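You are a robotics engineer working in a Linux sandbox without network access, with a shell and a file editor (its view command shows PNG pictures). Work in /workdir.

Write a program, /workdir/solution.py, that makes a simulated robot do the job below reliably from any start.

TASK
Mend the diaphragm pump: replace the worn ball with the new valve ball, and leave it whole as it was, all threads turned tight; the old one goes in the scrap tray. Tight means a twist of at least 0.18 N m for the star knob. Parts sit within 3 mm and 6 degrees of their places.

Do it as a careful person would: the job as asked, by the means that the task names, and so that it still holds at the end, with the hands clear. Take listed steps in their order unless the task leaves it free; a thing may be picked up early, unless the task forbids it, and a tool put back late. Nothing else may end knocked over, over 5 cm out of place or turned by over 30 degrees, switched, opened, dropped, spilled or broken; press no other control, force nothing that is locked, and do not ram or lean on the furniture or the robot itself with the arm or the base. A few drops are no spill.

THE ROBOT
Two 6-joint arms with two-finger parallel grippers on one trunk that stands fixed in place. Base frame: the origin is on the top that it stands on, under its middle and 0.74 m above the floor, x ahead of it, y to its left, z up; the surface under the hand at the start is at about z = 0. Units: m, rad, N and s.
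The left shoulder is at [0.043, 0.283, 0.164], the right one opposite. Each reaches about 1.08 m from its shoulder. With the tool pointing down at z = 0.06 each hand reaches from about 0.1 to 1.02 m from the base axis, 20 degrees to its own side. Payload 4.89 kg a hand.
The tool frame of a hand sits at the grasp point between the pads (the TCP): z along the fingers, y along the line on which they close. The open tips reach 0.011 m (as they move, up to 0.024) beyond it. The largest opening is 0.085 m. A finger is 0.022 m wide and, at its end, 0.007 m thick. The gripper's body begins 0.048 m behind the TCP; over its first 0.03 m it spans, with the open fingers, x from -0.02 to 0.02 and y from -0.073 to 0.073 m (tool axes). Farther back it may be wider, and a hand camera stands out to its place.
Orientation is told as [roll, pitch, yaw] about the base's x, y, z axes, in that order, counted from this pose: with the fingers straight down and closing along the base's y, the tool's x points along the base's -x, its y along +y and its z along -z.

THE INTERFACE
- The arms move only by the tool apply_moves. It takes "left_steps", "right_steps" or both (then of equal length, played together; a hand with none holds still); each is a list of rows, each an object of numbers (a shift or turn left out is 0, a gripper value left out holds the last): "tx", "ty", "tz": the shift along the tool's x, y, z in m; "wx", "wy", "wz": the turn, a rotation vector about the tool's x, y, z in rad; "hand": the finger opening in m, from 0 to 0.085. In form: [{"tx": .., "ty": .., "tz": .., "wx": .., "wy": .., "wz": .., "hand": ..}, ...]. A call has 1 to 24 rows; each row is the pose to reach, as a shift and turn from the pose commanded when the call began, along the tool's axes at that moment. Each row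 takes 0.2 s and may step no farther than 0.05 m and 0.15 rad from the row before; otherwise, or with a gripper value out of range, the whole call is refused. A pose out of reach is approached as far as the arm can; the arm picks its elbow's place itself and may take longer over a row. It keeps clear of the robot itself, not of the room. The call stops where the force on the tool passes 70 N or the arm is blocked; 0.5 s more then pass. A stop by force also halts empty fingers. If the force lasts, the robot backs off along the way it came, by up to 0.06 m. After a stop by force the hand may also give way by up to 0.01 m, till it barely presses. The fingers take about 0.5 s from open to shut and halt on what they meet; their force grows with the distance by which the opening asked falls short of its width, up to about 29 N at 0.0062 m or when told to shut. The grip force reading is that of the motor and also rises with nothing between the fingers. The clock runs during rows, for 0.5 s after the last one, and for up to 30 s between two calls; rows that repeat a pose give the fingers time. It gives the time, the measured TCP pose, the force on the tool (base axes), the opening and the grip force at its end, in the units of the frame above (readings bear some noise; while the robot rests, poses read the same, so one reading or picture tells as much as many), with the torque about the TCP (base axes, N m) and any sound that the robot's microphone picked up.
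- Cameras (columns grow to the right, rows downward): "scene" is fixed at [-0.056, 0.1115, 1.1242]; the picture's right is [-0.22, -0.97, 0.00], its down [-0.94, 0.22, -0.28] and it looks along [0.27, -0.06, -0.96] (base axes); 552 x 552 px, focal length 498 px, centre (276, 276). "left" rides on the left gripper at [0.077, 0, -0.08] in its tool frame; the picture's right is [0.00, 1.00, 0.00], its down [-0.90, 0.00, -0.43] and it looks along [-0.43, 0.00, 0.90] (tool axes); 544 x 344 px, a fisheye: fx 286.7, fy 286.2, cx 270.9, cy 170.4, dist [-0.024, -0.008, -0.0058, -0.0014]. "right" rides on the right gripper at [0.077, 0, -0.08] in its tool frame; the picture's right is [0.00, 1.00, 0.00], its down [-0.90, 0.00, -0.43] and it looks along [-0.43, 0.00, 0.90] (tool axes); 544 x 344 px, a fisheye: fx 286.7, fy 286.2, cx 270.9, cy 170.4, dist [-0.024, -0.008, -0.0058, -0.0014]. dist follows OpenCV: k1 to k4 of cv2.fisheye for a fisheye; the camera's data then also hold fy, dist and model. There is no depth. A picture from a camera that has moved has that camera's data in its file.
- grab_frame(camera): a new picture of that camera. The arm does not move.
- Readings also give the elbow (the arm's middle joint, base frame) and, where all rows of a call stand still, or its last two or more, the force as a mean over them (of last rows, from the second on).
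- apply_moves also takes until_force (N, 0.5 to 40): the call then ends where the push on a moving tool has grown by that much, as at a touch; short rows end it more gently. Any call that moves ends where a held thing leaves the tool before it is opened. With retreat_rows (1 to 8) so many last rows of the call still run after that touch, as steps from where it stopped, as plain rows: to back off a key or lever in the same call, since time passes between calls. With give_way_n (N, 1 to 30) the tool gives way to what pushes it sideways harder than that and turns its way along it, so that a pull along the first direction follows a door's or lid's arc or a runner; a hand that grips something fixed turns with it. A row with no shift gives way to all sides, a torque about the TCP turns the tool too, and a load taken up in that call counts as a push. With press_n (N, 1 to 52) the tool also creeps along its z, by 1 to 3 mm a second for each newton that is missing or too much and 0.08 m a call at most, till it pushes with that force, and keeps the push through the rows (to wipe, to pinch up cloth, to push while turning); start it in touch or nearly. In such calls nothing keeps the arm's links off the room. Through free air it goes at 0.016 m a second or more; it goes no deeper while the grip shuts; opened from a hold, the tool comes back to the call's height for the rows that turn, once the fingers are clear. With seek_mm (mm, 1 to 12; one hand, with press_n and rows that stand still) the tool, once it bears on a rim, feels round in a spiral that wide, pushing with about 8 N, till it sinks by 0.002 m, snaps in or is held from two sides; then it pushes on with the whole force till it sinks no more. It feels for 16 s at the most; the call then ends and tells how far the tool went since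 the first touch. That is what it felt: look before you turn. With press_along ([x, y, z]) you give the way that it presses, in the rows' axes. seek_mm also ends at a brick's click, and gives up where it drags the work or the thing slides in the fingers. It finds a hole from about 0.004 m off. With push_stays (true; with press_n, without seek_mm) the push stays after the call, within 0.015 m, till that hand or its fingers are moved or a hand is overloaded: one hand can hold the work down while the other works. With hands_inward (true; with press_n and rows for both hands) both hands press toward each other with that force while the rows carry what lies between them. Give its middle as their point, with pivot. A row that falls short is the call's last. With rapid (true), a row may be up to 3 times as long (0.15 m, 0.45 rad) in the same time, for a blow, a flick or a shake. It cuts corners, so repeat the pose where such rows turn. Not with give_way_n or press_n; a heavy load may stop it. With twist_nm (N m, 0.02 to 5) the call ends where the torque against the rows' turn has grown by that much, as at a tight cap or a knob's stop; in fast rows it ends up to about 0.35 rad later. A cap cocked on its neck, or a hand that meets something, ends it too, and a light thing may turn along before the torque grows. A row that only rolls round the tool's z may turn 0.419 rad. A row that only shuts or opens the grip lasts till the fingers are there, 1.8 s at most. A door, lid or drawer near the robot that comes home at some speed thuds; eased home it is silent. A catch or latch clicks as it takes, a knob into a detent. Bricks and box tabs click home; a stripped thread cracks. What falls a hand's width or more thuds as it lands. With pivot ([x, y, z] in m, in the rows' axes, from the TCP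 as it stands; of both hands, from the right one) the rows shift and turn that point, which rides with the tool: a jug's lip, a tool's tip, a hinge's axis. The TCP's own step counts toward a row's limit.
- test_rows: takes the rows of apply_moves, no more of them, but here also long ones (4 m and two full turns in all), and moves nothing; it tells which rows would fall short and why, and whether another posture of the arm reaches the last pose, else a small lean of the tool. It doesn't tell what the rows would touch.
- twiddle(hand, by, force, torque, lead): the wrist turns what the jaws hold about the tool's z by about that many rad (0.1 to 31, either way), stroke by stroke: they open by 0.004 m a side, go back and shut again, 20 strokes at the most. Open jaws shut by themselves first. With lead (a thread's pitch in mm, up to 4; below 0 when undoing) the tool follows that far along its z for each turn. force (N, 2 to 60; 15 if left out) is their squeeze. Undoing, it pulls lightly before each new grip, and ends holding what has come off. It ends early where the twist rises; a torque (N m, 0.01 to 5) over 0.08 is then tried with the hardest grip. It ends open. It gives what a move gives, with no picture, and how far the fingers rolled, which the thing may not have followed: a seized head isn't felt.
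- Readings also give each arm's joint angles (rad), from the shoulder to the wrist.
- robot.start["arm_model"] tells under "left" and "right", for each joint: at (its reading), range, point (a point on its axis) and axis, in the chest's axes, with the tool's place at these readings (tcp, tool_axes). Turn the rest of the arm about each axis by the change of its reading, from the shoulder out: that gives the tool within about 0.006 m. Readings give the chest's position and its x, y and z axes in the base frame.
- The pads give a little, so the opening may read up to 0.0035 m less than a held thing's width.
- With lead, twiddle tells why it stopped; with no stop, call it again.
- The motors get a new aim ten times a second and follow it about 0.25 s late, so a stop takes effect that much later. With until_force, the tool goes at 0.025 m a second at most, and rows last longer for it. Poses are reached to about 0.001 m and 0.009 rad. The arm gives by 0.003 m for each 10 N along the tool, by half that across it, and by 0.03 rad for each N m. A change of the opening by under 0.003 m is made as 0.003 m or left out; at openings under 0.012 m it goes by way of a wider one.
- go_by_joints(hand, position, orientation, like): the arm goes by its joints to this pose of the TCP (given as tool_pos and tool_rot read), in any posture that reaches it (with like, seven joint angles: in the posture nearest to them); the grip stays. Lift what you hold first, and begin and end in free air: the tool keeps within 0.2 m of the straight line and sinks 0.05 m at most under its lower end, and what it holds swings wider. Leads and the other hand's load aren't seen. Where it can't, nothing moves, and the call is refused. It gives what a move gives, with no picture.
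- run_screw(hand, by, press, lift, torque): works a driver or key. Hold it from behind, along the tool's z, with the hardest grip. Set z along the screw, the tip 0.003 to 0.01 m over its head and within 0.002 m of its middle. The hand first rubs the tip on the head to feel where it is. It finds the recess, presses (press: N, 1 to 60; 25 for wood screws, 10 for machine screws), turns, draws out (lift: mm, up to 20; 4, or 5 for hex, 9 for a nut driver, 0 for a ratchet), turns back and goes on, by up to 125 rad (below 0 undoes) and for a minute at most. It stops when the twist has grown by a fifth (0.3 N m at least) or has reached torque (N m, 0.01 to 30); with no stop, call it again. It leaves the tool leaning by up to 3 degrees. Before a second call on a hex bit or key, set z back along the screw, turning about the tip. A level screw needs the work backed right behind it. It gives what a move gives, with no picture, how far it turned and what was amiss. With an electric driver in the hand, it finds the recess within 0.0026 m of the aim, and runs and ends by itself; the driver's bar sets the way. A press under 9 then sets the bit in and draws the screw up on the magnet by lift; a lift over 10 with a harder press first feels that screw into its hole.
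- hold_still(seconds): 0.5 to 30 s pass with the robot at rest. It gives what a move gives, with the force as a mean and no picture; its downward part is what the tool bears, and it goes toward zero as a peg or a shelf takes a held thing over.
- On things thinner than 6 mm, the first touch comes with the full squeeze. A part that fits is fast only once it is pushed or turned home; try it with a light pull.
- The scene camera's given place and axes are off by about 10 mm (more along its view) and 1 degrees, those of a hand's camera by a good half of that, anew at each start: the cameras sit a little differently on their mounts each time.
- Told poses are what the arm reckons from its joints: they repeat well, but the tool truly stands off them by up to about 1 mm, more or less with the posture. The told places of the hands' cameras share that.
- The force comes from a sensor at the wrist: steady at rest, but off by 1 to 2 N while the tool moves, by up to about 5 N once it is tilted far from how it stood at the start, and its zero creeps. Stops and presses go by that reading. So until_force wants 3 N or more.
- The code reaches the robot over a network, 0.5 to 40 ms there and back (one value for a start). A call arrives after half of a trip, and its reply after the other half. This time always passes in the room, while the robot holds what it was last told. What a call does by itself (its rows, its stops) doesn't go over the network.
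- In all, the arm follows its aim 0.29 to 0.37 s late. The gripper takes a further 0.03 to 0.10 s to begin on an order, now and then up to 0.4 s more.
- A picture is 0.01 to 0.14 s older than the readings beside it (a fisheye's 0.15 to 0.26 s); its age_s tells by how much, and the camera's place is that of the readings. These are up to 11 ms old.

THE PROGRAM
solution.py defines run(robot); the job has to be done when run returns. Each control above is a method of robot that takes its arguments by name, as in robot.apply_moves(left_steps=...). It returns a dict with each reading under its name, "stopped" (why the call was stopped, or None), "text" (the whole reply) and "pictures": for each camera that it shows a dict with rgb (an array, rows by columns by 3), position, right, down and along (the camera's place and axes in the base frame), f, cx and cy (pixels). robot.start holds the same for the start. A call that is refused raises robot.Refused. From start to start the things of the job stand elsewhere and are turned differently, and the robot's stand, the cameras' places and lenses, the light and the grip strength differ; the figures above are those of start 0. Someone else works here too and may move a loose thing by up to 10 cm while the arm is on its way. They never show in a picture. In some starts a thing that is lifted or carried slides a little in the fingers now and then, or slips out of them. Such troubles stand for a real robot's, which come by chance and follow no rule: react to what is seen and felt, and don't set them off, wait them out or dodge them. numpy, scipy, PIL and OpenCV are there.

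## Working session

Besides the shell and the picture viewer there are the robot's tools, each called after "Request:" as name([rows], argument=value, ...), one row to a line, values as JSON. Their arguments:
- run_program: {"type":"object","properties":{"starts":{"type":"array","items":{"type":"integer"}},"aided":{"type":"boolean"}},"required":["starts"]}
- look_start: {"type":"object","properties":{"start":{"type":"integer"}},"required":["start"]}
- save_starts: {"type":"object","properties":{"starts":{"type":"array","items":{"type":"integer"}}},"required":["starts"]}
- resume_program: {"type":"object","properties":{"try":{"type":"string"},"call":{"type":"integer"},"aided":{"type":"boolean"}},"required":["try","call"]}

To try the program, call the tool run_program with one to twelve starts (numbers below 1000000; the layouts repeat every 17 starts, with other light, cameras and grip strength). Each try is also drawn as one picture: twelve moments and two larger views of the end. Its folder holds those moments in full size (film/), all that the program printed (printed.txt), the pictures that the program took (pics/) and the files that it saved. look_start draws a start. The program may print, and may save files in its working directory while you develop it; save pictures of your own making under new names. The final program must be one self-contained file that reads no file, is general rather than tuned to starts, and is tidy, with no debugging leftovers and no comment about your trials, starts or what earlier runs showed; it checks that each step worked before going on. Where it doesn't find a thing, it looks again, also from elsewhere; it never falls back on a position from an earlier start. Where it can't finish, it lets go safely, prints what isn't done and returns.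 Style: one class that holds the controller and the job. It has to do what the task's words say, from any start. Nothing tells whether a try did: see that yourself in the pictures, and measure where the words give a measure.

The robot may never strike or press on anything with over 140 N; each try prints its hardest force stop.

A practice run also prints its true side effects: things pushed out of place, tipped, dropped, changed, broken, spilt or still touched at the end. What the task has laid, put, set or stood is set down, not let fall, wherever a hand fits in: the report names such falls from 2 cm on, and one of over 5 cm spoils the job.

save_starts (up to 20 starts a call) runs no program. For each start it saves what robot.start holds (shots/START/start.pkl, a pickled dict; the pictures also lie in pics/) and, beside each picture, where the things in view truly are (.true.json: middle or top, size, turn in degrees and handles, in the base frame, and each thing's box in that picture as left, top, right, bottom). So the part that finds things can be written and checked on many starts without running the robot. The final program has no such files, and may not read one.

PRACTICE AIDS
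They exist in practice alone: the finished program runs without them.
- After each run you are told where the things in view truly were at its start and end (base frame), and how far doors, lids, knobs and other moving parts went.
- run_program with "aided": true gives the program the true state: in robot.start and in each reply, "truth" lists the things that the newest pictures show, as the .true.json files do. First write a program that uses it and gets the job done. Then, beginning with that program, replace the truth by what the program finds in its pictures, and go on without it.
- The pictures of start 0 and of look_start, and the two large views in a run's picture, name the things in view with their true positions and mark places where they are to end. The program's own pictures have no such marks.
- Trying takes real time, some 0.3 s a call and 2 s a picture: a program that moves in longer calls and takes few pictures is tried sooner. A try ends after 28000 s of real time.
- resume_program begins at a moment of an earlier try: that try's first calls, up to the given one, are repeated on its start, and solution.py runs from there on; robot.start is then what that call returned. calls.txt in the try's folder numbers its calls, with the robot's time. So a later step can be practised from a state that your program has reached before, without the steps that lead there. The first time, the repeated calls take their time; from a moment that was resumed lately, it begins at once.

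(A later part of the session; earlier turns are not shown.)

View /workdir/v/t5.png

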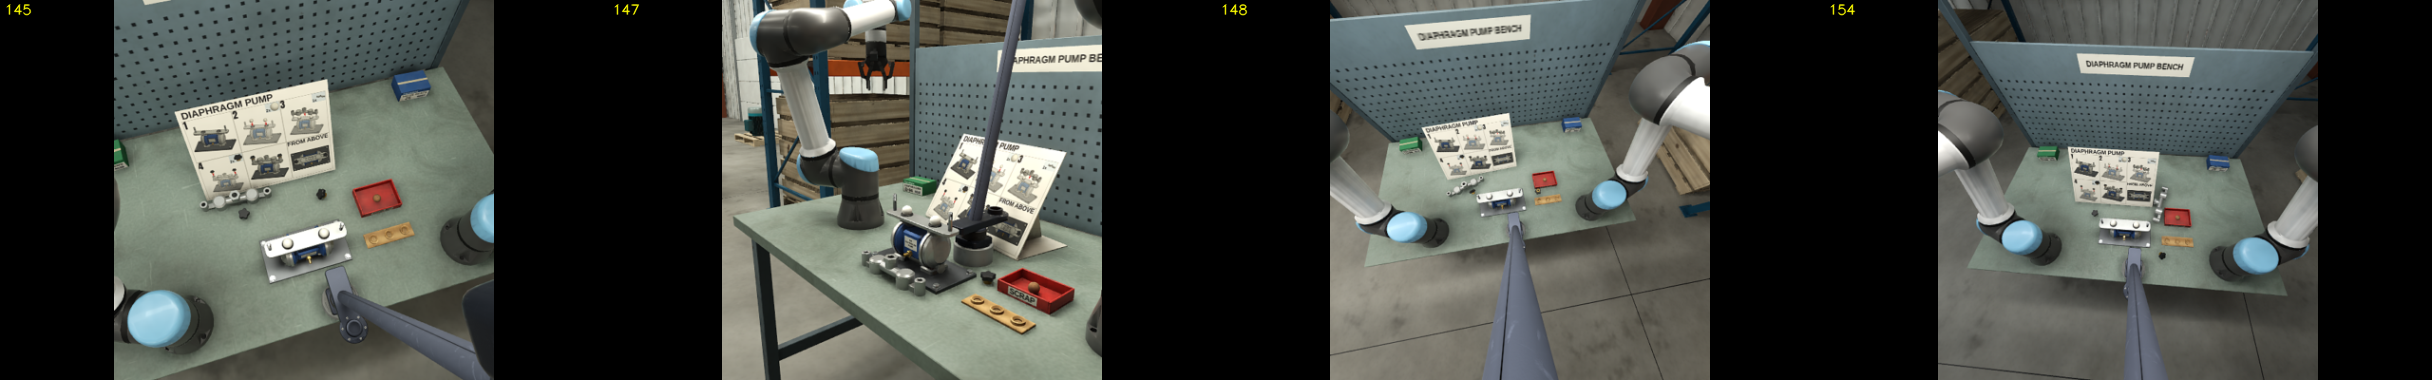

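```bash
cd /workdir/dev; grep -E " (DROP|HOVER manifold|FOUND.* manifold|TAKE manifold|PUT manifold)" ../runs/028_start150/log.txt | awk '$1>300' | sed -E 's/\[\([0-9.,() -]*\)\]$//' | cut -c1-130 | head -32; echo; awk '$1>388 && $1<452' ../runs/028_start148/log.txt | grep -v -E "hold_still" | sed -E 's/ +/ /g' | cut -c1-200 | head -40
```

```text
 368.5 HOVER manifold right held None [0.134, -0.05, 0.178, 1.567, 0.0]
 377.2 TAKE manifold True 
 396.1 DROP manifold from [-0.028, -0.153, 0.09] to ([-0.094, -0.188, 0.027], 180, 'way 0.075')
 478.3 FOUND after 12 manifold [-0.095, -0.188, 0.054] err [-0.8, -0.1, 0.0] yaw -0.3 tilt 180/180 
 597.0 HOVER manifold right held None [-0.097, -0.188, 0.027, 3.101, -0.175]
 614.3 FOUND after 3 manifold [-0.095, -0.188, 0.054] err [-0.7, -0.0, 0.0] yaw -0.4 tilt 180/180 
 614.3 TAKE manifold False 
 641.7 HOVER manifold right held None [-0.097, -0.188, 0.027, 3.1, -0.175]
 650.9 TAKE manifold False BALKED
 677.9 HOVER manifold right held None [-0.099, -0.188, 0.025, 3.1, 0.0]
 695.0 FOUND after 3 manifold [-0.095, -0.188, 0.054] err [-0.8, -0.1, 0.0] yaw -0.8 tilt 180/180 
 695.0 TAKE manifold False 
 725.2 HOVER manifold right held None [-0.099, -0.188, 0.025, 3.093, 0.0]
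 735.9 TAKE manifold False BALKED
 759.1 HOVER manifold left held None None
 759.1 HOVER manifold left held None None
 814.4 FOUND manifold [-0.095, -0.191, 0.054] err [-0.9, 0.2, 0.0] yaw -0.0 tilt 180/180 
 814.4 TAKE manifold False 
 846.6 HOVER manifold right held None [-0.098, -0.191, 0.026, 3.089, -0.087]
 884.7 FOUND after 6 manifold [-0.026, -0.214, 0.021] err [-2.8, -1.5, 0.2] yaw -0.3 tilt 90/90 
 884.7 TAKE manifold False 
 922.8 HOVER manifold right held None [0.018, -0.213, 0.027, 3.171, 0.611]
 929.8 TAKE manifold False BALKED
 954.3 HOVER manifold right held None [0.018, -0.213, 0.027, 0.03, -0.611]
 970.6 FOUND after 3 manifold [-0.027, -0.214, 0.021] err [-2.4, -0.9, 0.2] yaw -0.3 tilt 90/90 
 970.6 TAKE manifold False 
1001.6 HOVER manifold right held None [0.017, -0.213, 0.027, 0.03, -0.611]
1008.8 TAKE manifold False BALKED
1063.2 HOVER manifold left held None [0.03, -0.213, 0.028, -3.112, -0.524]
1108.7 FOUND after 3 manifold [-0.027, -0.215, 0.021] err [-2.6, -1.5, 0.2] yaw -0.5 tilt 90/90 
1108.7 TAKE manifold False 
1165.3 HOVER manifold left held None [0.03, -0.213, 0.028, -3.115, -0.524]

 389.9 apply_moves 1 {} right [0.226, -0.0988, 0.25, -1.0, 0.002] w 0.0564 F [0.6, 0.5, -1.2] T [-0.09, 0.06, -0.02] 
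 391.9 apply_moves 6 {} right [0.1649, 0.0506, 0.2379, -1.569, 0.001] w 0.0564 F [1.3, 0.9, -0.7] T [-0.13, 0.17, -0.03] 
 391.9 HOVER manifold right held None [0.166, 0.051, 0.178, -1.57, 0.0]
 392.9 LOOK 21 look_again/look_again/look manifold
 392.9 SEARCH manifold [0.166, 0.051, 0.122] []
 397.7 apply_moves 20 {} right [0.429, -0.3611, 0.42, -0.185, 0.002] w 0.0564 F [0.5, 0.3, -1.1] T [-0.06, 0.05, -0.03] 
 398.8 apply_moves 2 {} right [0.4199, -0.4198, 0.42, -0.003, -0.0] w 0.0564 F [1.0, 0.9, -1.0] T [-0.15, 0.14, -0.03] 
 403.3 apply_moves 18 {} left [0.1655, 0.0513, 0.2498, 0.803, -0.002] w 0.0 F [0.0, -0.5, 0.4] T [0.09, -0.01, 0.02] 
 404.3 LOOK 22 search/look_round/look manifold
 408.7 apply_moves 18 {} left [0.1652, 0.0506, 0.2497, -1.295, 0.002] w 0.0 F [0.0, -0.2, 0.7] T [0.03, 0.0, 0.01] 
 409.7 LOOK 23 search/look_round/look manifold
 414.1 apply_moves 18 {} left [0.1657, 0.0505, 0.2499, -3.3822, -0.003] w 0.0 F [-0.3, 0.1, 0.7] T [0.01, -0.05, 0.01] 
 415.1 LOOK 24 search/look_round/look manifold
 415.1 LOCATE manifold 3 1.00 [0.165, 0.051, 0.122]
 415.1 FOUND after 3 manifold [0.165, 0.051, 0.122] err [0.1, 0.9, 0.0] yaw 0.0 tilt 0/0 []
 415.1 TAKE manifold False 
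 416.4 apply_moves 1 {} left [0.1657, 0.0505, 0.2499, -3.3872, -0.003] w 0.056 F [-0.2, 0.0, 0.2] T [0.01, -0.03, 0.01] 
 420.6 apply_moves 17 {} left [0.1656, 0.0506, 0.2384, -1.571, -0.003] w 0.056 F [-0.3, 0.1, 0.9] T [0.01, -0.05, 0.01] 
 420.6 HOVER manifold left held None [0.165, 0.051, 0.178, -1.571, 0.0]
 421.6 LOOK 25 look_again/look_again/look manifold
 421.6 AGAIN manifold [0.165, 0.051, 0.122] err [0.1, 0.9, 0.0] yaw 0.0 tilt 0/0 []
 422.9 apply_moves 3 {} left [0.165, 0.0514, 0.2135, -1.571, -0.003] w 0.056 F [-0.4, -0.3, 1.0] T [0.06, -0.05, 0.01] 
 426.0 apply_moves 12 {'until_force': 4} left [0.1649, 0.0503, 0.1775, -1.571, -0.003] w 0.056 F [-0.4, 0.1, 0.7] T [0.0, -0.06, 0.02] 
 427.6 apply_moves 1 {} left [0.1648, 0.0504, 0.1777, -1.571, -0.003] w 0.0296 F [-0.9, -0.5, 1.0] T [0.19, -0.08, 0.03] 
 429.4 apply_moves 6 {} left [0.1647, 0.0508, 0.2375, -1.571, -0.005] w 0.0 F [0.2, 0.1, 0.1] T [0.0, 0.01, 0.0] stopped in row 6 (left hand): the held thing left the tool; the commanded pose is now t
 429.4 STOP stopped in row 6 (left hand): the held thing left the tool; the commanded pose is now the measured one [0.165, 0.051, 0.238, -1.571, -0.005]
 429.4 SEARCH manifold [0.165, 0.051, 0.0] []
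 433.5 apply_moves 17 {} left [0.1644, 0.0507, 0.2494, -3.3872, 0.007] w 0.0 F [-0.3, -0.6, -0.1] T [0.1, -0.05, 0.01] 
 434.5 LOOK 26 search/look_round/look manifold
 438.9 apply_moves 18 {} left [0.1647, 0.0507, 0.2499, -1.292, -0.003] w 0.0 F [-0.5, 0.1, -0.3] T [0.0, -0.07, 0.0] 
 439.9 LOOK 27 search/look_round/look manifold
 444.2 apply_moves 18 {} left [0.1659, 0.0505, 0.2498, 0.801, -0.002] w 0.0 F [-0.4, -0.1, 0.1] T [0.02, -0.07, 0.0] 
 445.2 LOOK 28 search/look_round/look manifold
 445.2 LOCATE manifold 3 1.00 [0.165, 0.051, 0.122]
 445.2 FOUND after 3 manifold [0.165, 0.051, 0.122] err [0.1, 0.9, 0.0] yaw 0.0 tilt 0/0 []
 446.5 apply_moves 1 {} left [0.1657, 0.0505, 0.2503, 0.801, -0.002] w 0.056 F [-0.2, -0.5, 0.1] T [0.07, -0.04, 0.01] 
 448.8 apply_moves 8 {} left [0.1651, 0.0517, 0.238, 1.571, -0.002] w 0.056 F [-0.4, 0.3, 0.8] T [-0.04, -0.07, 0.01] 
 448.8 HOVER manifold left held None [0.165, 0.051, 0.178, 1.571, 0.0]
 449.9 LOOK 29 look_again/look_again/look manifold
 449.9 AGAIN manifold [0.165, 0.051, 0.122] err [0.1, 0.9, 0.0] yaw 0.0 tilt 0/0 []
```

```bash
cd /workdir && wc -l src/*.py && cat src/a_head.py
```

```text
  238 src/a_head.py
   97 src/b_vision.py
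  356 src/c_motion.py
  358 src/d_sight.py
  378 src/e_job.py
   93 src/x_aid.py
   70 src/y_drop.py
   35 src/z_stat.py
 1625 total
"""Mend the diaphragm pump: open it, swap the worn ball for the new one, close it and tighten it.

Parts are found by fitting their outlines to the hand cameras' pictures, which are first calibrated on the pump.
Hand poses are (x, y, z, yaw, tilt); places of things are 4 x 4 transforms in the base frame.
"""
import contextlib
import itertools
import time
from types import SimpleNamespace

import cv2
import numpy as np
from scipy.spatial import ConvexHull

SIDE = {'left': 1, 'right': -1}
AHEAD = {hand: np.exp(-0.42j * side) for hand, side in SIDE.items()}    # where an arm points, its base joint at zero
FLIP = np.diag([-1., 1., -1., 1.])      # hand frame (z up the wrist, camera at -x) <-> tool frame
TURN = 2 * np.pi
NOTCH = TURN / 10                       # the jaws meet a five-lobed knob alike every 36 degrees
TILTS = np.radians(range(-45, 56, 5))   # how the hand can lean close to the bench
HOVER = 0.06                            # how far the hand stands back from a part to look at it
PATIENCE = 6000                         # s of moving and of computing, after which the job is given up
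SAG = 0.28                              # the share of its lean that the manifold, lifted lying, loses by its weight
TIGHT = 0.3                             # N m; the task asks for 0.18 at least
CELL, MAP = 0.003, 481                  # maps of the bench: the side of a cell, and the cells to a side
ASIDE, FAR_ASIDE = (0.42, 0.42, 0.42, 0, 0), (-0.19, 0.667, 0.42, 2.3, 0)   # where the left hand waits

# How far a guess may be off, in m along and rad about the axes.
FLAT, LOOSE = (0.01, 0.01, 0, 0, 0, 0.3), (0.01, 0.01, 0.006, 0.15, 0.15, 0.3)
ON_STUD, MOUNT_SLACK = (0.0005, 0.0005, 0.003, 0, 0, 0.3), (0.006, 0.006, 0.006, 0.012, 0.012, 0.012)

# The pump's frame lies on the bench under its middle, with y along its length.
DECK, SLEEVE_TOP, STUD_TOP, SEAT_LEVEL = 0.122, 0.156, 0.165, 0.133
STUD, SEAT, PITCH, BALL = 0.098, 0.05, 0.0015, 0.0125
PLATE, TRAY_FLOOR, REST_TOP = 0.01, 0.004, 0.012

KIND = {'pump': 'pump', 'manifold': 'manifold', 'first knob': 'knob', 'second knob': 'knob',
        'new ball': 'ball', 'worn ball': 'ball', 'sound ball': 'ball', 'tray': 'tray', 'rest': 'rest',
        'leaflet': 'leaflet', 'stand': 'stand', 'wall': 'wall', 'room for the manifold': 'manifold'}
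COLOUR = {'pump': 'solid', 'manifold': 'grey', 'first knob': 'dark', 'second knob': 'dark', 'new ball': 'white',
          'worn ball': 'brown', 'sound ball': 'white', 'tray': 'red', 'rest': 'brown', 'leaflet': 'solid'}
GOOD_FIT = {'pump': 0.6, 'manifold': 0.45, 'knob': 0.7, 'ball': 0.7, 'tray': 0.5, 'rest': 0.5, 'leaflet': 0.4}
FAIR_FIT = 0.4
KNOBS = {'first knob': 1, 'second knob': -1}
MOVABLE = ('tray', 'rest', 'manifold', *KNOBS, 'new ball', 'worn ball', 'sound ball')


# -------------------------------------------------------------------- geometry

def rigid(shift=(0, 0, 0), turn=(0, 0, 0)):
    """The transform of a shift and a rotation vector."""
    matrix = np.eye(4)
    matrix[:3, :3] = cv2.Rodrigues(np.array(turn, float))[0]
    matrix[:3, 3] = shift
    return matrix


def frame(x=0., y=0., z=0., yaw=0., tilt=0.):
    """The transform of a pose: a place, a yaw, and a tilt about the turned y axis."""
    c, s, ct, st = np.cos(yaw), np.sin(yaw), np.cos(tilt), np.sin(tilt)
    return np.array([[c * ct, -s, c * st, x], [s * ct, c, s * st, y], [-st, 0, ct, z], [0, 0, 0, 1]])


def pose_of(matrix, yaw_near=0.):
    """The inverse of frame(), with the yaw counted so that it lies within half a turn of yaw_near."""
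    yaw = np.arctan2(-matrix[0, 1], matrix[1, 1])
    yaw += TURN * np.round((yaw_near - yaw) / TURN)
    return np.r_[matrix[:3, 3], yaw, np.arctan2(-matrix[2, 0], matrix[2, 2])]


def turn_of(matrix):
    """The rotation vector of a transform."""
    return cv2.Rodrigues(np.ascontiguousarray(matrix[:3, :3]))[0].ravel()


def carry(matrix, points):
    return points @ matrix[:3, :3].T + matrix[:3, 3]


def apart(one, other):
    """The distance between two places."""
    return np.linalg.norm(one[:3, 3] - other[:3, 3])


def upright(place):
    return place[2, 2] > 0.98


def backed(pose, distance):
    """The pose drawn back along the fingers."""
    return np.r_[carry(frame(*pose), np.array([0, 0, distance])), pose[3:]]


def line(start, goal, step, turn=0.12):
    """Evenly spaced poses from start (left out) to goal."""
    change = goal - start
    count = int(np.ceil(max(np.linalg.norm(change[:3]) / step, np.linalg.norm(change[3:]) / turn) - 1e-6))
    return [start + change * (i + 1) / count for i in range(count)]


def ring(radius, z, count=16, x=0., y=0., phase=0.):
    angle = phase + np.arange(count) * TURN / count
    return np.c_[x + radius * np.cos(angle), y + radius * np.sin(angle), np.full(count, z)]


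def lathe(*profile, **ring_options):
    """The corners of a round block with this profile of (radius, z)."""
    return np.concatenate([ring(radius, z, **ring_options) for radius, z in profile])


def drum(radius, low, high, **ring_options):
    return lathe((radius, low), (radius, high), **ring_options)


def box(half_x, half_y, low, high, x=0., y=0.):
    return np.array([[x + i * half_x, y + j * half_y, z] for i in (-1, 1) for j in (-1, 1) for z in (low, high)])


def laid(points, z):
    """A round block laid down with its axis along y at the height z."""
    return points[:, [0, 2, 1]] + [0, 0, z]


def both_ends(*blocks):
    return [block * [1, end, 1] for block in blocks for end in (-1, 1)]


# Each kind of thing as convex blocks in its own frame: y runs along it, and but for a ball it stands on z = 0.
SHAPE = {
    'pump': [box(0.065, 0.125, 0, PLATE), box(0.022, 0.078, PLATE, 0.03), box(0.03, 0.034, 0.036, 0.095),
             box(0.053, 0.006, 0.04, 0.052), box(0.02, 0.07, 0.1, 0.116),
             np.concatenate(both_ends(*[drum(0.014, 0.115, DECK, x=x, y=STUD, count=12) for x in (-0.009, 0.009)])),
             *both_ends(laid(lathe((0.03, 0.034), (0.046, 0.047), (0.046, 0.057), (0.028, 0.075)), 0.066),
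                        drum(0.004, DECK, STUD_TOP, y=STUD, count=6),
                        *[drum(0.009, PLATE, 0.016, x=x, y=0.112, count=6) for x in (-0.052, 0.052)])],
    'manifold': [drum(0.0173, 0.042, 0.054, count=6, phase=TURN / 12), drum(0.0108, 0.025, 0.042, count=12),
                 laid(drum(0.01, -SEAT, SEAT, count=12), 0.0225),
                 *both_ends(drum(0.012, 0, 0.034, y=STUD), box(0.008, 0.015, 0.001, 0.014, y=0.078),
                            lathe((0.0212, 0), (0.0212, 0.031), (0.0185, 0.035), y=SEAT))],
    'knob': [drum(0.0085, 0, 0.0124, count=10), drum(0.0133, 0.0124, 0.022, count=10),
             *[carry(frame(yaw=2 * k * NOTCH), np.r_[drum(0.0044, 0.0124, 0.022, x=0.0126, count=12),
                                                     box(0.001, 0.008, 0.0124, 0.022, x=0.008)]) for k in range(5)]],
    'ball': [1.01 * BALL * lathe(*[(np.cos(a), np.sin(a)) for a in np.linspace(-1.5, 1.5, 11)], count=20)],
    'tray': [box(0.045, 0.065, 0, TRAY_FLOOR), *both_ends(box(0.045, 0.0025, 0, 0.028, y=0.0625)),
             box(0.0025, 0.065, 0, 0.028, x=0.0425), box(0.0025, 0.065, 0, 0.028, x=-0.0425)],
    'rest': [box(0.022, 0.075, 0, REST_TOP)],
    'leaflet': [box(0.0965, 0.21, 0, 0.003),
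                np.r_[box(0.002, 0.21, 0, 0.001, x=-0.0945), box(0.002, 0.21, 0.264, 0.265, x=0.045)],
                np.r_[box(0.09, 0.14, 0, 0.001), box(0.002, 0.14, 0.2, 0.201, x=0.015)]],
    'stand': [drum(0.052, 0, 0.09, count=12), box(0.087, 0.032, 0.08, 0.115, x=-0.015),
              np.r_[box(0.025, 0.025, 0.1, 0.101), box(0.025, 0.025, 0.6, 0.601, x=-0.17)],
              *both_ends(drum(0.08, 0, 0.12, x=0.06, y=0.42, count=8))],
    'wall': [box(0.1, 1, 0, 1.5, x=0.09), box(0.06, 1, 0, 0.12, x=-0.06)],     # with what is stored along it
}
BULK = {**SHAPE, 'knob': [drum(0.018, 0, 0.022, count=10)], 'ball': [drum(0.013, -BALL, BALL, count=8)],
        'leaflet': [np.concatenate(SHAPE['leaflet'])]}
MIDDLE = {kind: np.concatenate(blocks).mean(axis=0) * [0, 0, 1] for kind, blocks in SHAPE.items()}
PLANES = {kind: [np.unique(np.round(ConvexHull(block).equations, 5), axis=0) for block in blocks]
          for kind, blocks in BULK.items()}

# The ways that a thing can lie on the bench, as (tilt, the yaws to try it at), in degrees.
RESTS = {'knob': [(0, (0, 24, 48)), (180, (0, 24, 48)), *[(tilt, range(0, 360, 30)) for tilt in (50, -58, -90)]],
         'manifold': [(0, (0,)), (50, (0, 180)), (90, (0, 180)), (130, (0, 180)), (180, (0,))],
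         'leaflet': [(0, (0, 180))]}

# How a part is held. Its holds are frames with y along the line of the jaws, for when it stands and when it lies;
# they come to be `depth` beyond the TCP. Where those are out of reach, the jaws close on or near its `middle` at one
# of the `rough` yaws. They open to `opening` round the part, and read within `widths` on it when it sits straight.
GRIP = {
    'knob': SimpleNamespace(standing=[frame(z=0.017, yaw=2 * k * NOTCH) for k in range(5)],
                            lying=[frame(z=0.017, yaw=2 * k * NOTCH) @ frame(x=0.004) for k in range(5)],
                            middle=0.014, rough=range(0, 180, 15),
                            depth=0.012, opening=0.047, widths=(0.029, 0.038), symmetry=10),
    'manifold': SimpleNamespace(standing=[frame(z=0.044, yaw=TURN / 4)], lying=[frame(x=0.004, z=0.051)],
                                middle=0.033, rough=[90],
                                depth=0.012, opening=0.056, widths=(0.026, 0.037), symmetry=2),
    'ball': SimpleNamespace(standing=[frame(yaw=k * TURN / 48) for k in range(24)],
                            middle=0, rough=range(0, 180, 15),
                            depth=0.018, opening=0.039, widths=(0.018, 0.028), symmetry=24),
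}


def lowest(kind, place):
    return min(carry(place, block)[:, 2].min() for block in SHAPE[kind])


def resting(kind):
    """The ways that a thing can lie on the bench, as places with its middle over the origin."""
    turns = [frame(yaw=np.radians(yaw), tilt=np.radians(tilt))
             for tilt, yaws in RESTS.get(kind, [(0, (0,))]) for yaw in yaws]
    return [rigid([*-carry(turn, MIDDLE[kind])[:2], -lowest(kind, turn)]) @ turn for turn in turns]


def footprint(kind, place, size):
    """A map of size x size cells, centred on the origin, that marks what lies under the thing."""
    marks = np.zeros((size, size), np.uint8)
    for block in SHAPE[kind]:
        cells = carry(place, block)[:, 1::-1] / CELL + size // 2
        cv2.fillConvexPoly(marks, cv2.convexHull(np.round(cells).astype(np.int32)), 1)
    return marks


def fingertip(opening):
    return -np.interp(opening, [0.025, 0.05, 0.085], [0.024, 0.021, 0.011])


def finger_blocks(opening):
    half, tip = opening / 2, fingertip(opening)
    return both_ends(box(0.011, 0.004, tip, tip + 0.04, y=half + 0.004),
                     np.r_[box(0.02, 0.016, tip + 0.04, tip + 0.041, y=half + 0.017),
                           box(0.02, 0.035, 0.07, 0.071, y=0.04)])


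def hand_spheres(opening):
    """Spheres (x, y, z, radius) in the hand frame that outline the gripper and its camera."""
    half, tip = opening / 2, fingertip(opening)
    edge = np.array([[0.011, half, tip], [0.011, half + 0.007, tip], [0.011, half + 0.009, 0],
                     [0.02, half + 0.033, 0.02], [0.02, 0.07, 0.06], [0.02, 0.067, 0.08]])
    edge = np.concatenate([edge[:1]] + [np.linspace(a, b, 4)[1:] for a, b in zip(edge, edge[1:])])
    skin = np.concatenate([edge * [i, j, 1] for i in (-1, 0, 1) for j in (-1, 1)] + [ring(0.038, 0.085, 8)])
    bodies = [[0, 0, z, 0.04] for z in (0.115, 0.15, 0.19)] + [[x, 0, 0.096, 0.023] for x in (-0.08, -0.065, 0.037)]
    return np.r_[np.c_[skin, np.zeros(len(skin))], bodies]


def placed(spheres, poses):
    """The hand's spheres at all these poses."""
    return np.concatenate([np.c_[carry(frame(*pose), spheres[:, :3]), spheres[:, 3]] for pose in poses])


def gap(spheres, obstacles):
    """The least distance between the spheres and the obstacles; -1 if a sphere dips into the bench."""
    planes, firsts = obstacles
    if (spheres[:, 2] - spheres[:, 3]).min() < -0.001:
        return -1.
    outside = np.maximum.reduceat(planes[:, :3] @ spheres[:, :3].T + planes[:, 3:], firsts)
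    return (outside - spheres[:, 3]).min()
```

```bash
cd /workdir && cat src/e_job.py
```

```text
    # ---------------------------------------------------------------- taking and putting

    @staticmethod
    def righting(in_hand):
        """The tilt of the hand at which a part that sits so in it stands upright."""
        return -np.arctan2(in_hand[0, 2], in_hand[2, 2])

    def sagged(self, name, in_hand, tilt):
        """How a part comes to sit in a hand of this tilt once it is lifted."""
        if name != 'manifold' or abs(in_hand[1, 1]) < 0.9:
            return in_hand
        depth = GRIP['manifold'].depth
        return frame(z=-depth, tilt=SAG * (self.righting(in_hand) - tilt)) @ frame(z=depth) @ in_hand

    def held_straight(self):
        """Whether the held part can go onto the pump as it sits in the jaws."""
        straight = np.linalg.norm(self.in_hand[:2, 2]) < 0.04 and np.linalg.norm(self.in_hand[:2, 3]) < 0.001
        return self.holds(self.held) and (straight or KIND[self.held] == 'ball')

    def take_poses(self, name, anyhow=False):
        """(cost, pose) for the hand round a part; one that lies over is best taken so that it can be stood up."""
        kind, place = KIND[name], self.where[name]
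        grip = GRIP[kind]
        pad, floor = finger_blocks(np.mean(grip.widths))[0], lowest(kind, place) + 0.002
        holds = [(0, place @ hold) for hold in (grip.standing if upright(place) else grip.lying)]
        if anyhow:
            middle = frame(*carry(place, np.array([0, 0, grip.middle])), pose_of(place)[3])
            holds += [(1 + 20 * np.hypot(x, z), middle @ frame(yaw=np.radians(yaw)) @ frame(x=x, z=z))
                      for yaw in grip.rough for x in (0, -0.006, 0.006) for z in (0, 0.008)[:1 + (kind == 'knob')]]
        for (rough, hold), half, tilt in itertools.product(holds, (0, np.pi), TILTS):
            pose = backed(np.r_[hold[:3, 3], pose_of(hold)[3] + half, tilt], grip.depth)
            pose[2] += max(0, floor - carry(frame(*pose), pad)[:, 2].min())
            righting = self.righting(np.linalg.inv(frame(*pose)) @ place)
            cost = rough + 0.02 * abs(tilt)
            if kind != 'ball' and not rough:
                cost += 0.05 * (abs(tilt) > 0.01) * upright(place) + 0.02 * abs(righting)
                cost += 0.3 * abs(righting - np.clip(righting, TILTS[0], TILTS[-1]))
            if abs(hold[2, 1]) < 0.35:
                yield cost, pose

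    def put_poses(self, places):
        """(cost, pose) for the hand with the held part at one of the places; the more upright the part, the better."""
        kind = KIND[self.held]
        symmetry = GRIP[kind].symmetry
        tilts = [np.clip(self.righting(self.in_hand), TILTS[0], TILTS[-1])]
        if kind == 'ball':
            tilts = np.radians([0, -15, 15, -30, 30])
        elif not self.held_straight():
            tilts += list(TILTS)
        for tilt, k in itertools.product(tilts, range(symmetry)):
            part = frame(tilt=tilt) @ self.in_hand
            if kind == 'manifold' and abs(part[2, 1]) > 0.15:
                continue
            cost = 0.02 * abs(tilt) + 0.3 * np.arccos(np.clip(part[2, 2], -1, 1)) * (kind != 'ball')
            drop, heading = lowest(kind, part), pose_of(part)[3]
            for rank, place in enumerate(places):
                yaw = pose_of(place)[3] - heading + k * TURN / symmetry
                x, y, _ = place[:3, 3] - carry(frame(yaw=yaw), part[:3, 3])
                z = place[2, 3] - BALL * (kind == 'ball') - drop
                end_for_end = kind == 'manifold' and np.cos(yaw - self.at[self.hand][3]) < 0
                yield cost + 0.003 * rank + 0.03 * end_for_end, np.array([x, y, z, yaw, tilt])

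    def free_places(self, name, near, hands, ample=0.025):
        """Places on bare bench where one of these hands can set a part down, the best first: near, with ample room."""
        kind, free = KIND[name], self.bare & self.bench & ~self.shunned
        for other, place in self.where.items():
            if other != name and (other == 'manifold' or not other.endswith(name)):
                berth = 14 if KIND[other] == 'ball' else 0
                free[cv2.dilate(footprint(KIND[other], place, MAP), None, iterations=berth) > 0] = 0
        room = cv2.distanceTransform(free, cv2.DIST_L2, 5) * CELL
        peril = cv2.GaussianBlur(1. - self.bench, (0, 0), 0.1 / CELL)[::3, ::3]     # that a dropped part rolls off
        spots = (np.moveaxis(np.indices((MAP, MAP)), 0, -1)[::3, ::3] - MAP // 2) * CELL
        reached = np.any([(self.from_base(hand, spots) > 0.28) & (spots[..., 1] * SIDE[hand] > -0.06)
                          for hand in hands], axis=0)
        found, places = [], []
        for turn in np.radians([0, -30, 30, -60, 60, -80, 80] if kind == 'manifold' else [0]):
            yaw = pose_of(near)[3] + turn
            around = cv2.erode(room, footprint(kind, frame(yaw=yaw), 81))[::3, ::3]
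            cost = np.linalg.norm(spots - near[:2, 3], axis=-1) - 3 * np.minimum(around, ample)
            cost += 0.05 * abs(turn) if kind == 'manifold' else peril
            fits = reached & (around > 0.015)
            found += [(cost, *spot, yaw) for cost, spot in zip(cost[fits], spots[fits])]
        for _, x, y, yaw in sorted(found)[:3000]:
            place = frame(x, y, BALL * (kind == 'ball'), yaw)
            if len(places) < 25 and all(np.abs(place - other).max() > 0.025 + 0.002 * len(places) for other in places):
                places.append(place)
        return places

    def neighbours(self, name):
        """The other movable things that are taken to be on the bench close to a part."""
        return [other for other in MOVABLE if other != name and other in self.where and not self.on_top(other)
                and apart(self.where[other], self.where[name]) < 0.17]

    def take(self, name, bound_for):
        """One try at seeing a part from close by, closing the jaws on it and lifting it."""
        for anyhow in (False,) if self.is_home(name) else (False, True):
            pose = self.hover(name, lambda: self.take_poses(name, anyhow), self.hands_for(self.where[name], bound_for))
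            if pose is not None:
                break
        else:
            self.balked, self.fallen, self.cramped = [], None, True
            self.review(name, [name, *self.neighbours(name)])
            return False
        if anyhow:
            self.shunned |= footprint(KIND[name], self.where[name], MAP)
        in_hand = np.linalg.inv(frame(*pose)) @ self.where[name]
        if not self.look_again(name):
            return False
        seen = pose_of(self.where[name] @ np.linalg.inv(in_hand), pose[3])
        if np.linalg.norm((seen - pose) * [1, 1, 1, 0.02, 0]) > 0.003:
            return False
        threaded = name in KNOBS and self.is_home(name)
        if threaded:
            seen[:2] = self.homes(name)[0][:2, 3]
            least, most = self.stroke_ends(seen)
            self.spin(self.at[self.hand][3] - least)
            seen[3] = least
        self.settle(backed(seen, 0.035))
        if (self.feel(seen, force=4, step=0.003) or 0) < 0.003:
            self.jaws(0)
            gripped = self.holds(name) or not upright(self.where[name]) and self.read('gripper_width') > 0.008
            if gripped and (not threaded or self.unscrew(name, most - least)):
                self.held, self.in_hand, self.fallen = name, self.sagged(name, in_hand, pose[4]), None
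        if not self.held:
            self.balked.append(pose)
            self.jaws(GRIP[KIND[name]].opening)
        self.slide(backed(self.at[self.hand], 0.018 if self.held and name != 'manifold' else HOVER), 0.01)
        return self.held == name

    def put(self, places, onto=None):
        """One try at setting the held part down by touch at one of the places; tell whether the hand got there."""
        name = self.held
        height = HOVER if onto or name == 'manifold' else 0.025
        pose = self.hover(name, lambda: self.put_poses(places), [self.hand], height)
        if pose is None:
            return False
        if onto:
            taken_for = self.where[onto]
            if not self.look_again(onto) or apart(taken_for, self.where[onto]) > 0.006:
                return True
        over_studs = name == 'manifold' and pose[2] > DECK
        self.settle(backed(pose, HOVER if over_studs else 0.025))
        above = (self.feel(backed(pose, -0.006)) or 0) - 0.006
        if over_studs and above > 0.003:
            self.send([{}], press_n=8, **({'seek_mm': 4} if above > 0.03 else {}))
            self.book(self.measured_pose(self.hand), self.measured(self.hand))
            above = self.at[self.hand][2] - pose[2]
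        straight = self.held_straight()
        if above < 0.018:
            place = frame(*pose) @ self.in_hand
            self.held, self.where[name] = None, rigid(place[:3, 3]) if KIND[name] == 'ball' else place
            self.jaws(GRIP[KIND[name]].opening)
        self.slide(backed(pose, HOVER))
        if self.held:
            return False
        if straight:
            self.look_again(name)
        else:
            self.search(name)
        return True

    def set_aside(self, near):
        if not self.put(self.free_places(self.held, near, [self.hand], 0.025 if self.held_straight() else 0.08)):
            self.shunned |= footprint(KIND[self.held], self.aim[self.hand] @ self.in_hand, MAP)

    def bring(self, name, place, onto=None):
        """One try at getting a part to place(); if this hand or this hold won't do, it is set down to be taken anew."""
        if self.held == name or self.take(name, place()):
            if not (self.held_straight() and self.put([place()], onto)):
                self.set_aside(place())

    # ---------------------------------------------------------------- the knobs

    def stroke_ends(self, pose):
        """The least and the greatest yaw that the wrist can turn to at pose, in steps that meet the knob alike."""
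        ends = []
        for way in (-1, 1):
            end = pose
            while True:
                beyond = end + [0, 0, 0, way * (NOTCH + 0.04), 0]
                if self.posture(beyond) is None or self.shortfall([pose, beyond]):
                    break
                end = end + [0, 0, 0, way * NOTCH, 0]
            ends.append(end[3])
        return ends

    def on_thread(self):
        """Try the knob in the jaws with a light pull."""
        pose = self.at[self.hand]
        if self.feel(backed(pose, 0.006), force=5, step=0.001) is None:
            return False
        self.slide(pose, free=False)
        return True

    def unscrew(self, name, stroke):
        """Undo the knob in the jaws stroke by stroke; tell whether it came off."""
        pose = self.at[self.hand]
        for _ in range(14):
            self.spin(-stroke, PITCH)
            if not self.on_thread():
                return True
            self.jaws(GRIP['knob'].opening)
            self.spin(stroke)
            self.settle(np.r_[pose[:2], self.at[self.hand][2], pose[3:]])
            self.jaws(0)
            if not self.holds(name):
                break
        return False

    def start_thread(self, top):
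        """Set the held knob on the top of a stud and turn it till it holds; give the turn made, or None."""
        pose = self.hover(self.held, lambda: self.put_poses([top]), [self.hand], 0.02)
        if pose is None:
            return None
        least, pose[3] = self.stroke_ends(pose)
        for shift in np.r_[np.zeros((2, 3)), ring(0.002, 0, 5)]:
            self.spin(self.at[self.hand][3] - pose[3])
            tried = pose + np.r_[shift, 0, 0]
            self.settle(backed(tried, 0.015))
            self.feel(backed(tried, -0.006))
            self.spin(pose[3] - least, press_n=4)
            if self.on_thread():
                return pose[3] - least
            self.slide(backed(self.at[self.hand], 0.025))
        return None

    def screw_on(self, name):
        """One try at getting a knob onto its stud, running it down and tightening it."""
        grip, top = GRIP['knob'], lambda: self.on_pump(KNOBS[name] * STUD, STUD_TOP)
        if self.held != name and not self.take(name, top()):
            return False
        if not self.held_straight():
            self.set_aside(top())
            return False
        turned = self.start_thread(top())
        if not turned:
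            self.set_aside(top())
            if not self.held:
                self.search(name)
            return False
        self.held, self.where[name] = None, self.homes(name)[0]
        free_turn = (STUD_TOP - SLEEVE_TOP) / PITCH * TURN - TURN / 2
        x, y, z = top()[:3, 3] + [0, 0, grip.standing[0][2, 3] + grip.depth]
        while True:
            self.jaws(grip.opening)
            least, most = self.stroke_ends(self.at[self.hand])
            self.spin(self.at[self.hand][3] - most)
            self.settle(np.array([x, y, z - turned / TURN * PITCH, most, 0]))
            stroke = min(most - least, NOTCH * ((free_turn - turned) // NOTCH))
            if stroke < 1:
                break
            self.jaws(0)
            if self.spin(stroke, PITCH, twist_nm=0.2):
                free_turn = turned
            turned += most - self.at[self.hand][3]
        for _ in range(5):
            stopped = self.call('twiddle', hand=self.hand, by=31., force=20, lead=PITCH * 1000, torque=TIGHT)
            self.book(self.measured_pose(self.hand), self.measured(self.hand))
            if stopped:
                break
        run_down = z - self.at[self.hand][2] > STUD_TOP - SLEEVE_TOP - 0.003
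        self.slide(backed(self.at[self.hand], HOVER))
        if run_down and 'rose to the torque' in (stopped or ''):
            return self.look_again(name) or self.is_home(name)
        self.search(name)
        return False

    # ---------------------------------------------------------------- the job

    def keep_room(self):
        """Find all things, and keep the knobs off the best place for the manifold."""
        self.persist(self.survey)
        for place in self.free_places('manifold', self.where['pump'], SIDE)[:1]:
            self.where['room for the manifold'] = place
        return True

    def take_off(self, name):
        """One try at getting a knob or the manifold off the pump and onto the bench."""
        home = self.homes(name)[0]
        if self.held != name and not self.on_top(name):
            return True
        bound_for = self.where.pop('room for the manifold', home) if name == 'manifold' else home
        if self.held == name or self.take(name, bound_for):
            self.set_aside(home)
        return False

    def scrap(self):
        """One try at getting the worn ball into the tray."""
        in_tray = np.linalg.inv(self.where['tray']) @ self.where['worn ball']
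        if not (self.held or self.fallen) and (np.abs(in_tray[:3, 3]) < [0.036, 0.056, 0.025]).all():
            return True
        self.bring('worn ball', lambda: self.where['tray'] @ frame(z=TRAY_FLOOR + BALL), onto='tray')
        return False

    def fill_seats(self):
        """One try at getting a white ball into each seat."""
        for name in 'new ball', 'sound ball':
            if self.held == name or not (self.held or self.is_home(name)):
                self.bring(name, lambda: self.homes(name)[0])
                return False
        return True

    def manifold_is_down(self):
        """Touch the top of the manifold's port to see whether it lies flat on the pump."""
        pose = self.hover('manifold', lambda: self.take_poses('manifold'), [self.hand, *SIDE])
        if pose is None:
            return False
        self.jaws(0)
        top = np.r_[pose[:2], DECK + np.concatenate(SHAPE['manifold'])[:, 2].max() - fingertip(0), pose[3:]]
        self.settle(backed(top, 0.028))
        above = (self.feel(backed(top, -0.006)) or 0) - 0.006
        self.slide(backed(pose, HOVER))
        return abs(above) < 0.003

    def close_pump(self):
        """One try at getting the manifold back over two seated balls."""
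        if self.held != 'manifold' and self.on_top('manifold'):
            if self.is_home('manifold') and self.manifold_is_down():
                return True
            self.persist(self.take_off, 'manifold')
        if not self.held:
            self.review('pump', ('new ball', 'sound ball'))
        if self.held == 'manifold' or self.persist(self.fill_seats):
            self.bring('manifold', lambda: self.homes('manifold')[0])
        return False

    def persist(self, step, *arguments):
        """Try a step until it tells that it has worked. A part that slips out on the way is looked for anew."""
        for _ in range(50):
            self.mind_the_time()
            try:
                if step(*arguments):
                    return True
            except InterruptedError as slip:
                print(slip)
                self.fallen, self.held = self.held, None
                self.where[self.fallen] = frame(*self.at[self.hand][:2])
                self.search(self.fallen)
        raise RuntimeError('too many tries')

    def let_go(self):
        """Set down what is held, at a free place or else right where it is, and get clear."""
        if self.held:
            with contextlib.suppress(InterruptedError, RuntimeError, self.robot.Refused):
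                self.set_aside(self.aim[self.hand])
        pose = self.at[self.hand]
        if self.held:
            self.held = None
            self.feel(np.r_[pose[:2], 0.02, pose[3:]])
        self.jaws(0.05)
        self.slide(pose)
        self.withdraw()

    def mend(self):
        steps = [('find the things', self.keep_room),
                 *[(f'take off the {name}', self.take_off, name) for name in (*KNOBS, 'manifold')],
                 ('tell the worn ball from the sound one', self.review, 'pump', ('worn ball', 'sound ball')),
                 ('put the worn ball in the scrap tray', self.scrap),
                 ('put the new ball in its seat', self.fill_seats),
                 ('put the manifold back', self.close_pump),
                 *[(f'screw the {name} tight', self.screw_on, name) for name in KNOBS],
                 ('look into the scrap tray', self.review, 'tray', ('tray', 'worn ball')),
                 ('leave the worn ball in the scrap tray', self.scrap)]
        try:
            while steps:
                self.persist(*steps[0][1:])
                steps.pop(0)
            print('The pump is mended.')
        except (RuntimeError, self.robot.Refused) as trouble:
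            print(f'Gave up: {trouble}. Not done:', '; '.join(step[0] for step in steps))
        try:
            self.let_go()
        except (RuntimeError, self.robot.Refused) as trouble:
            print(f'The hands may not be clear: {trouble}')


def run(robot):
    PumpMender(robot).mend()
```

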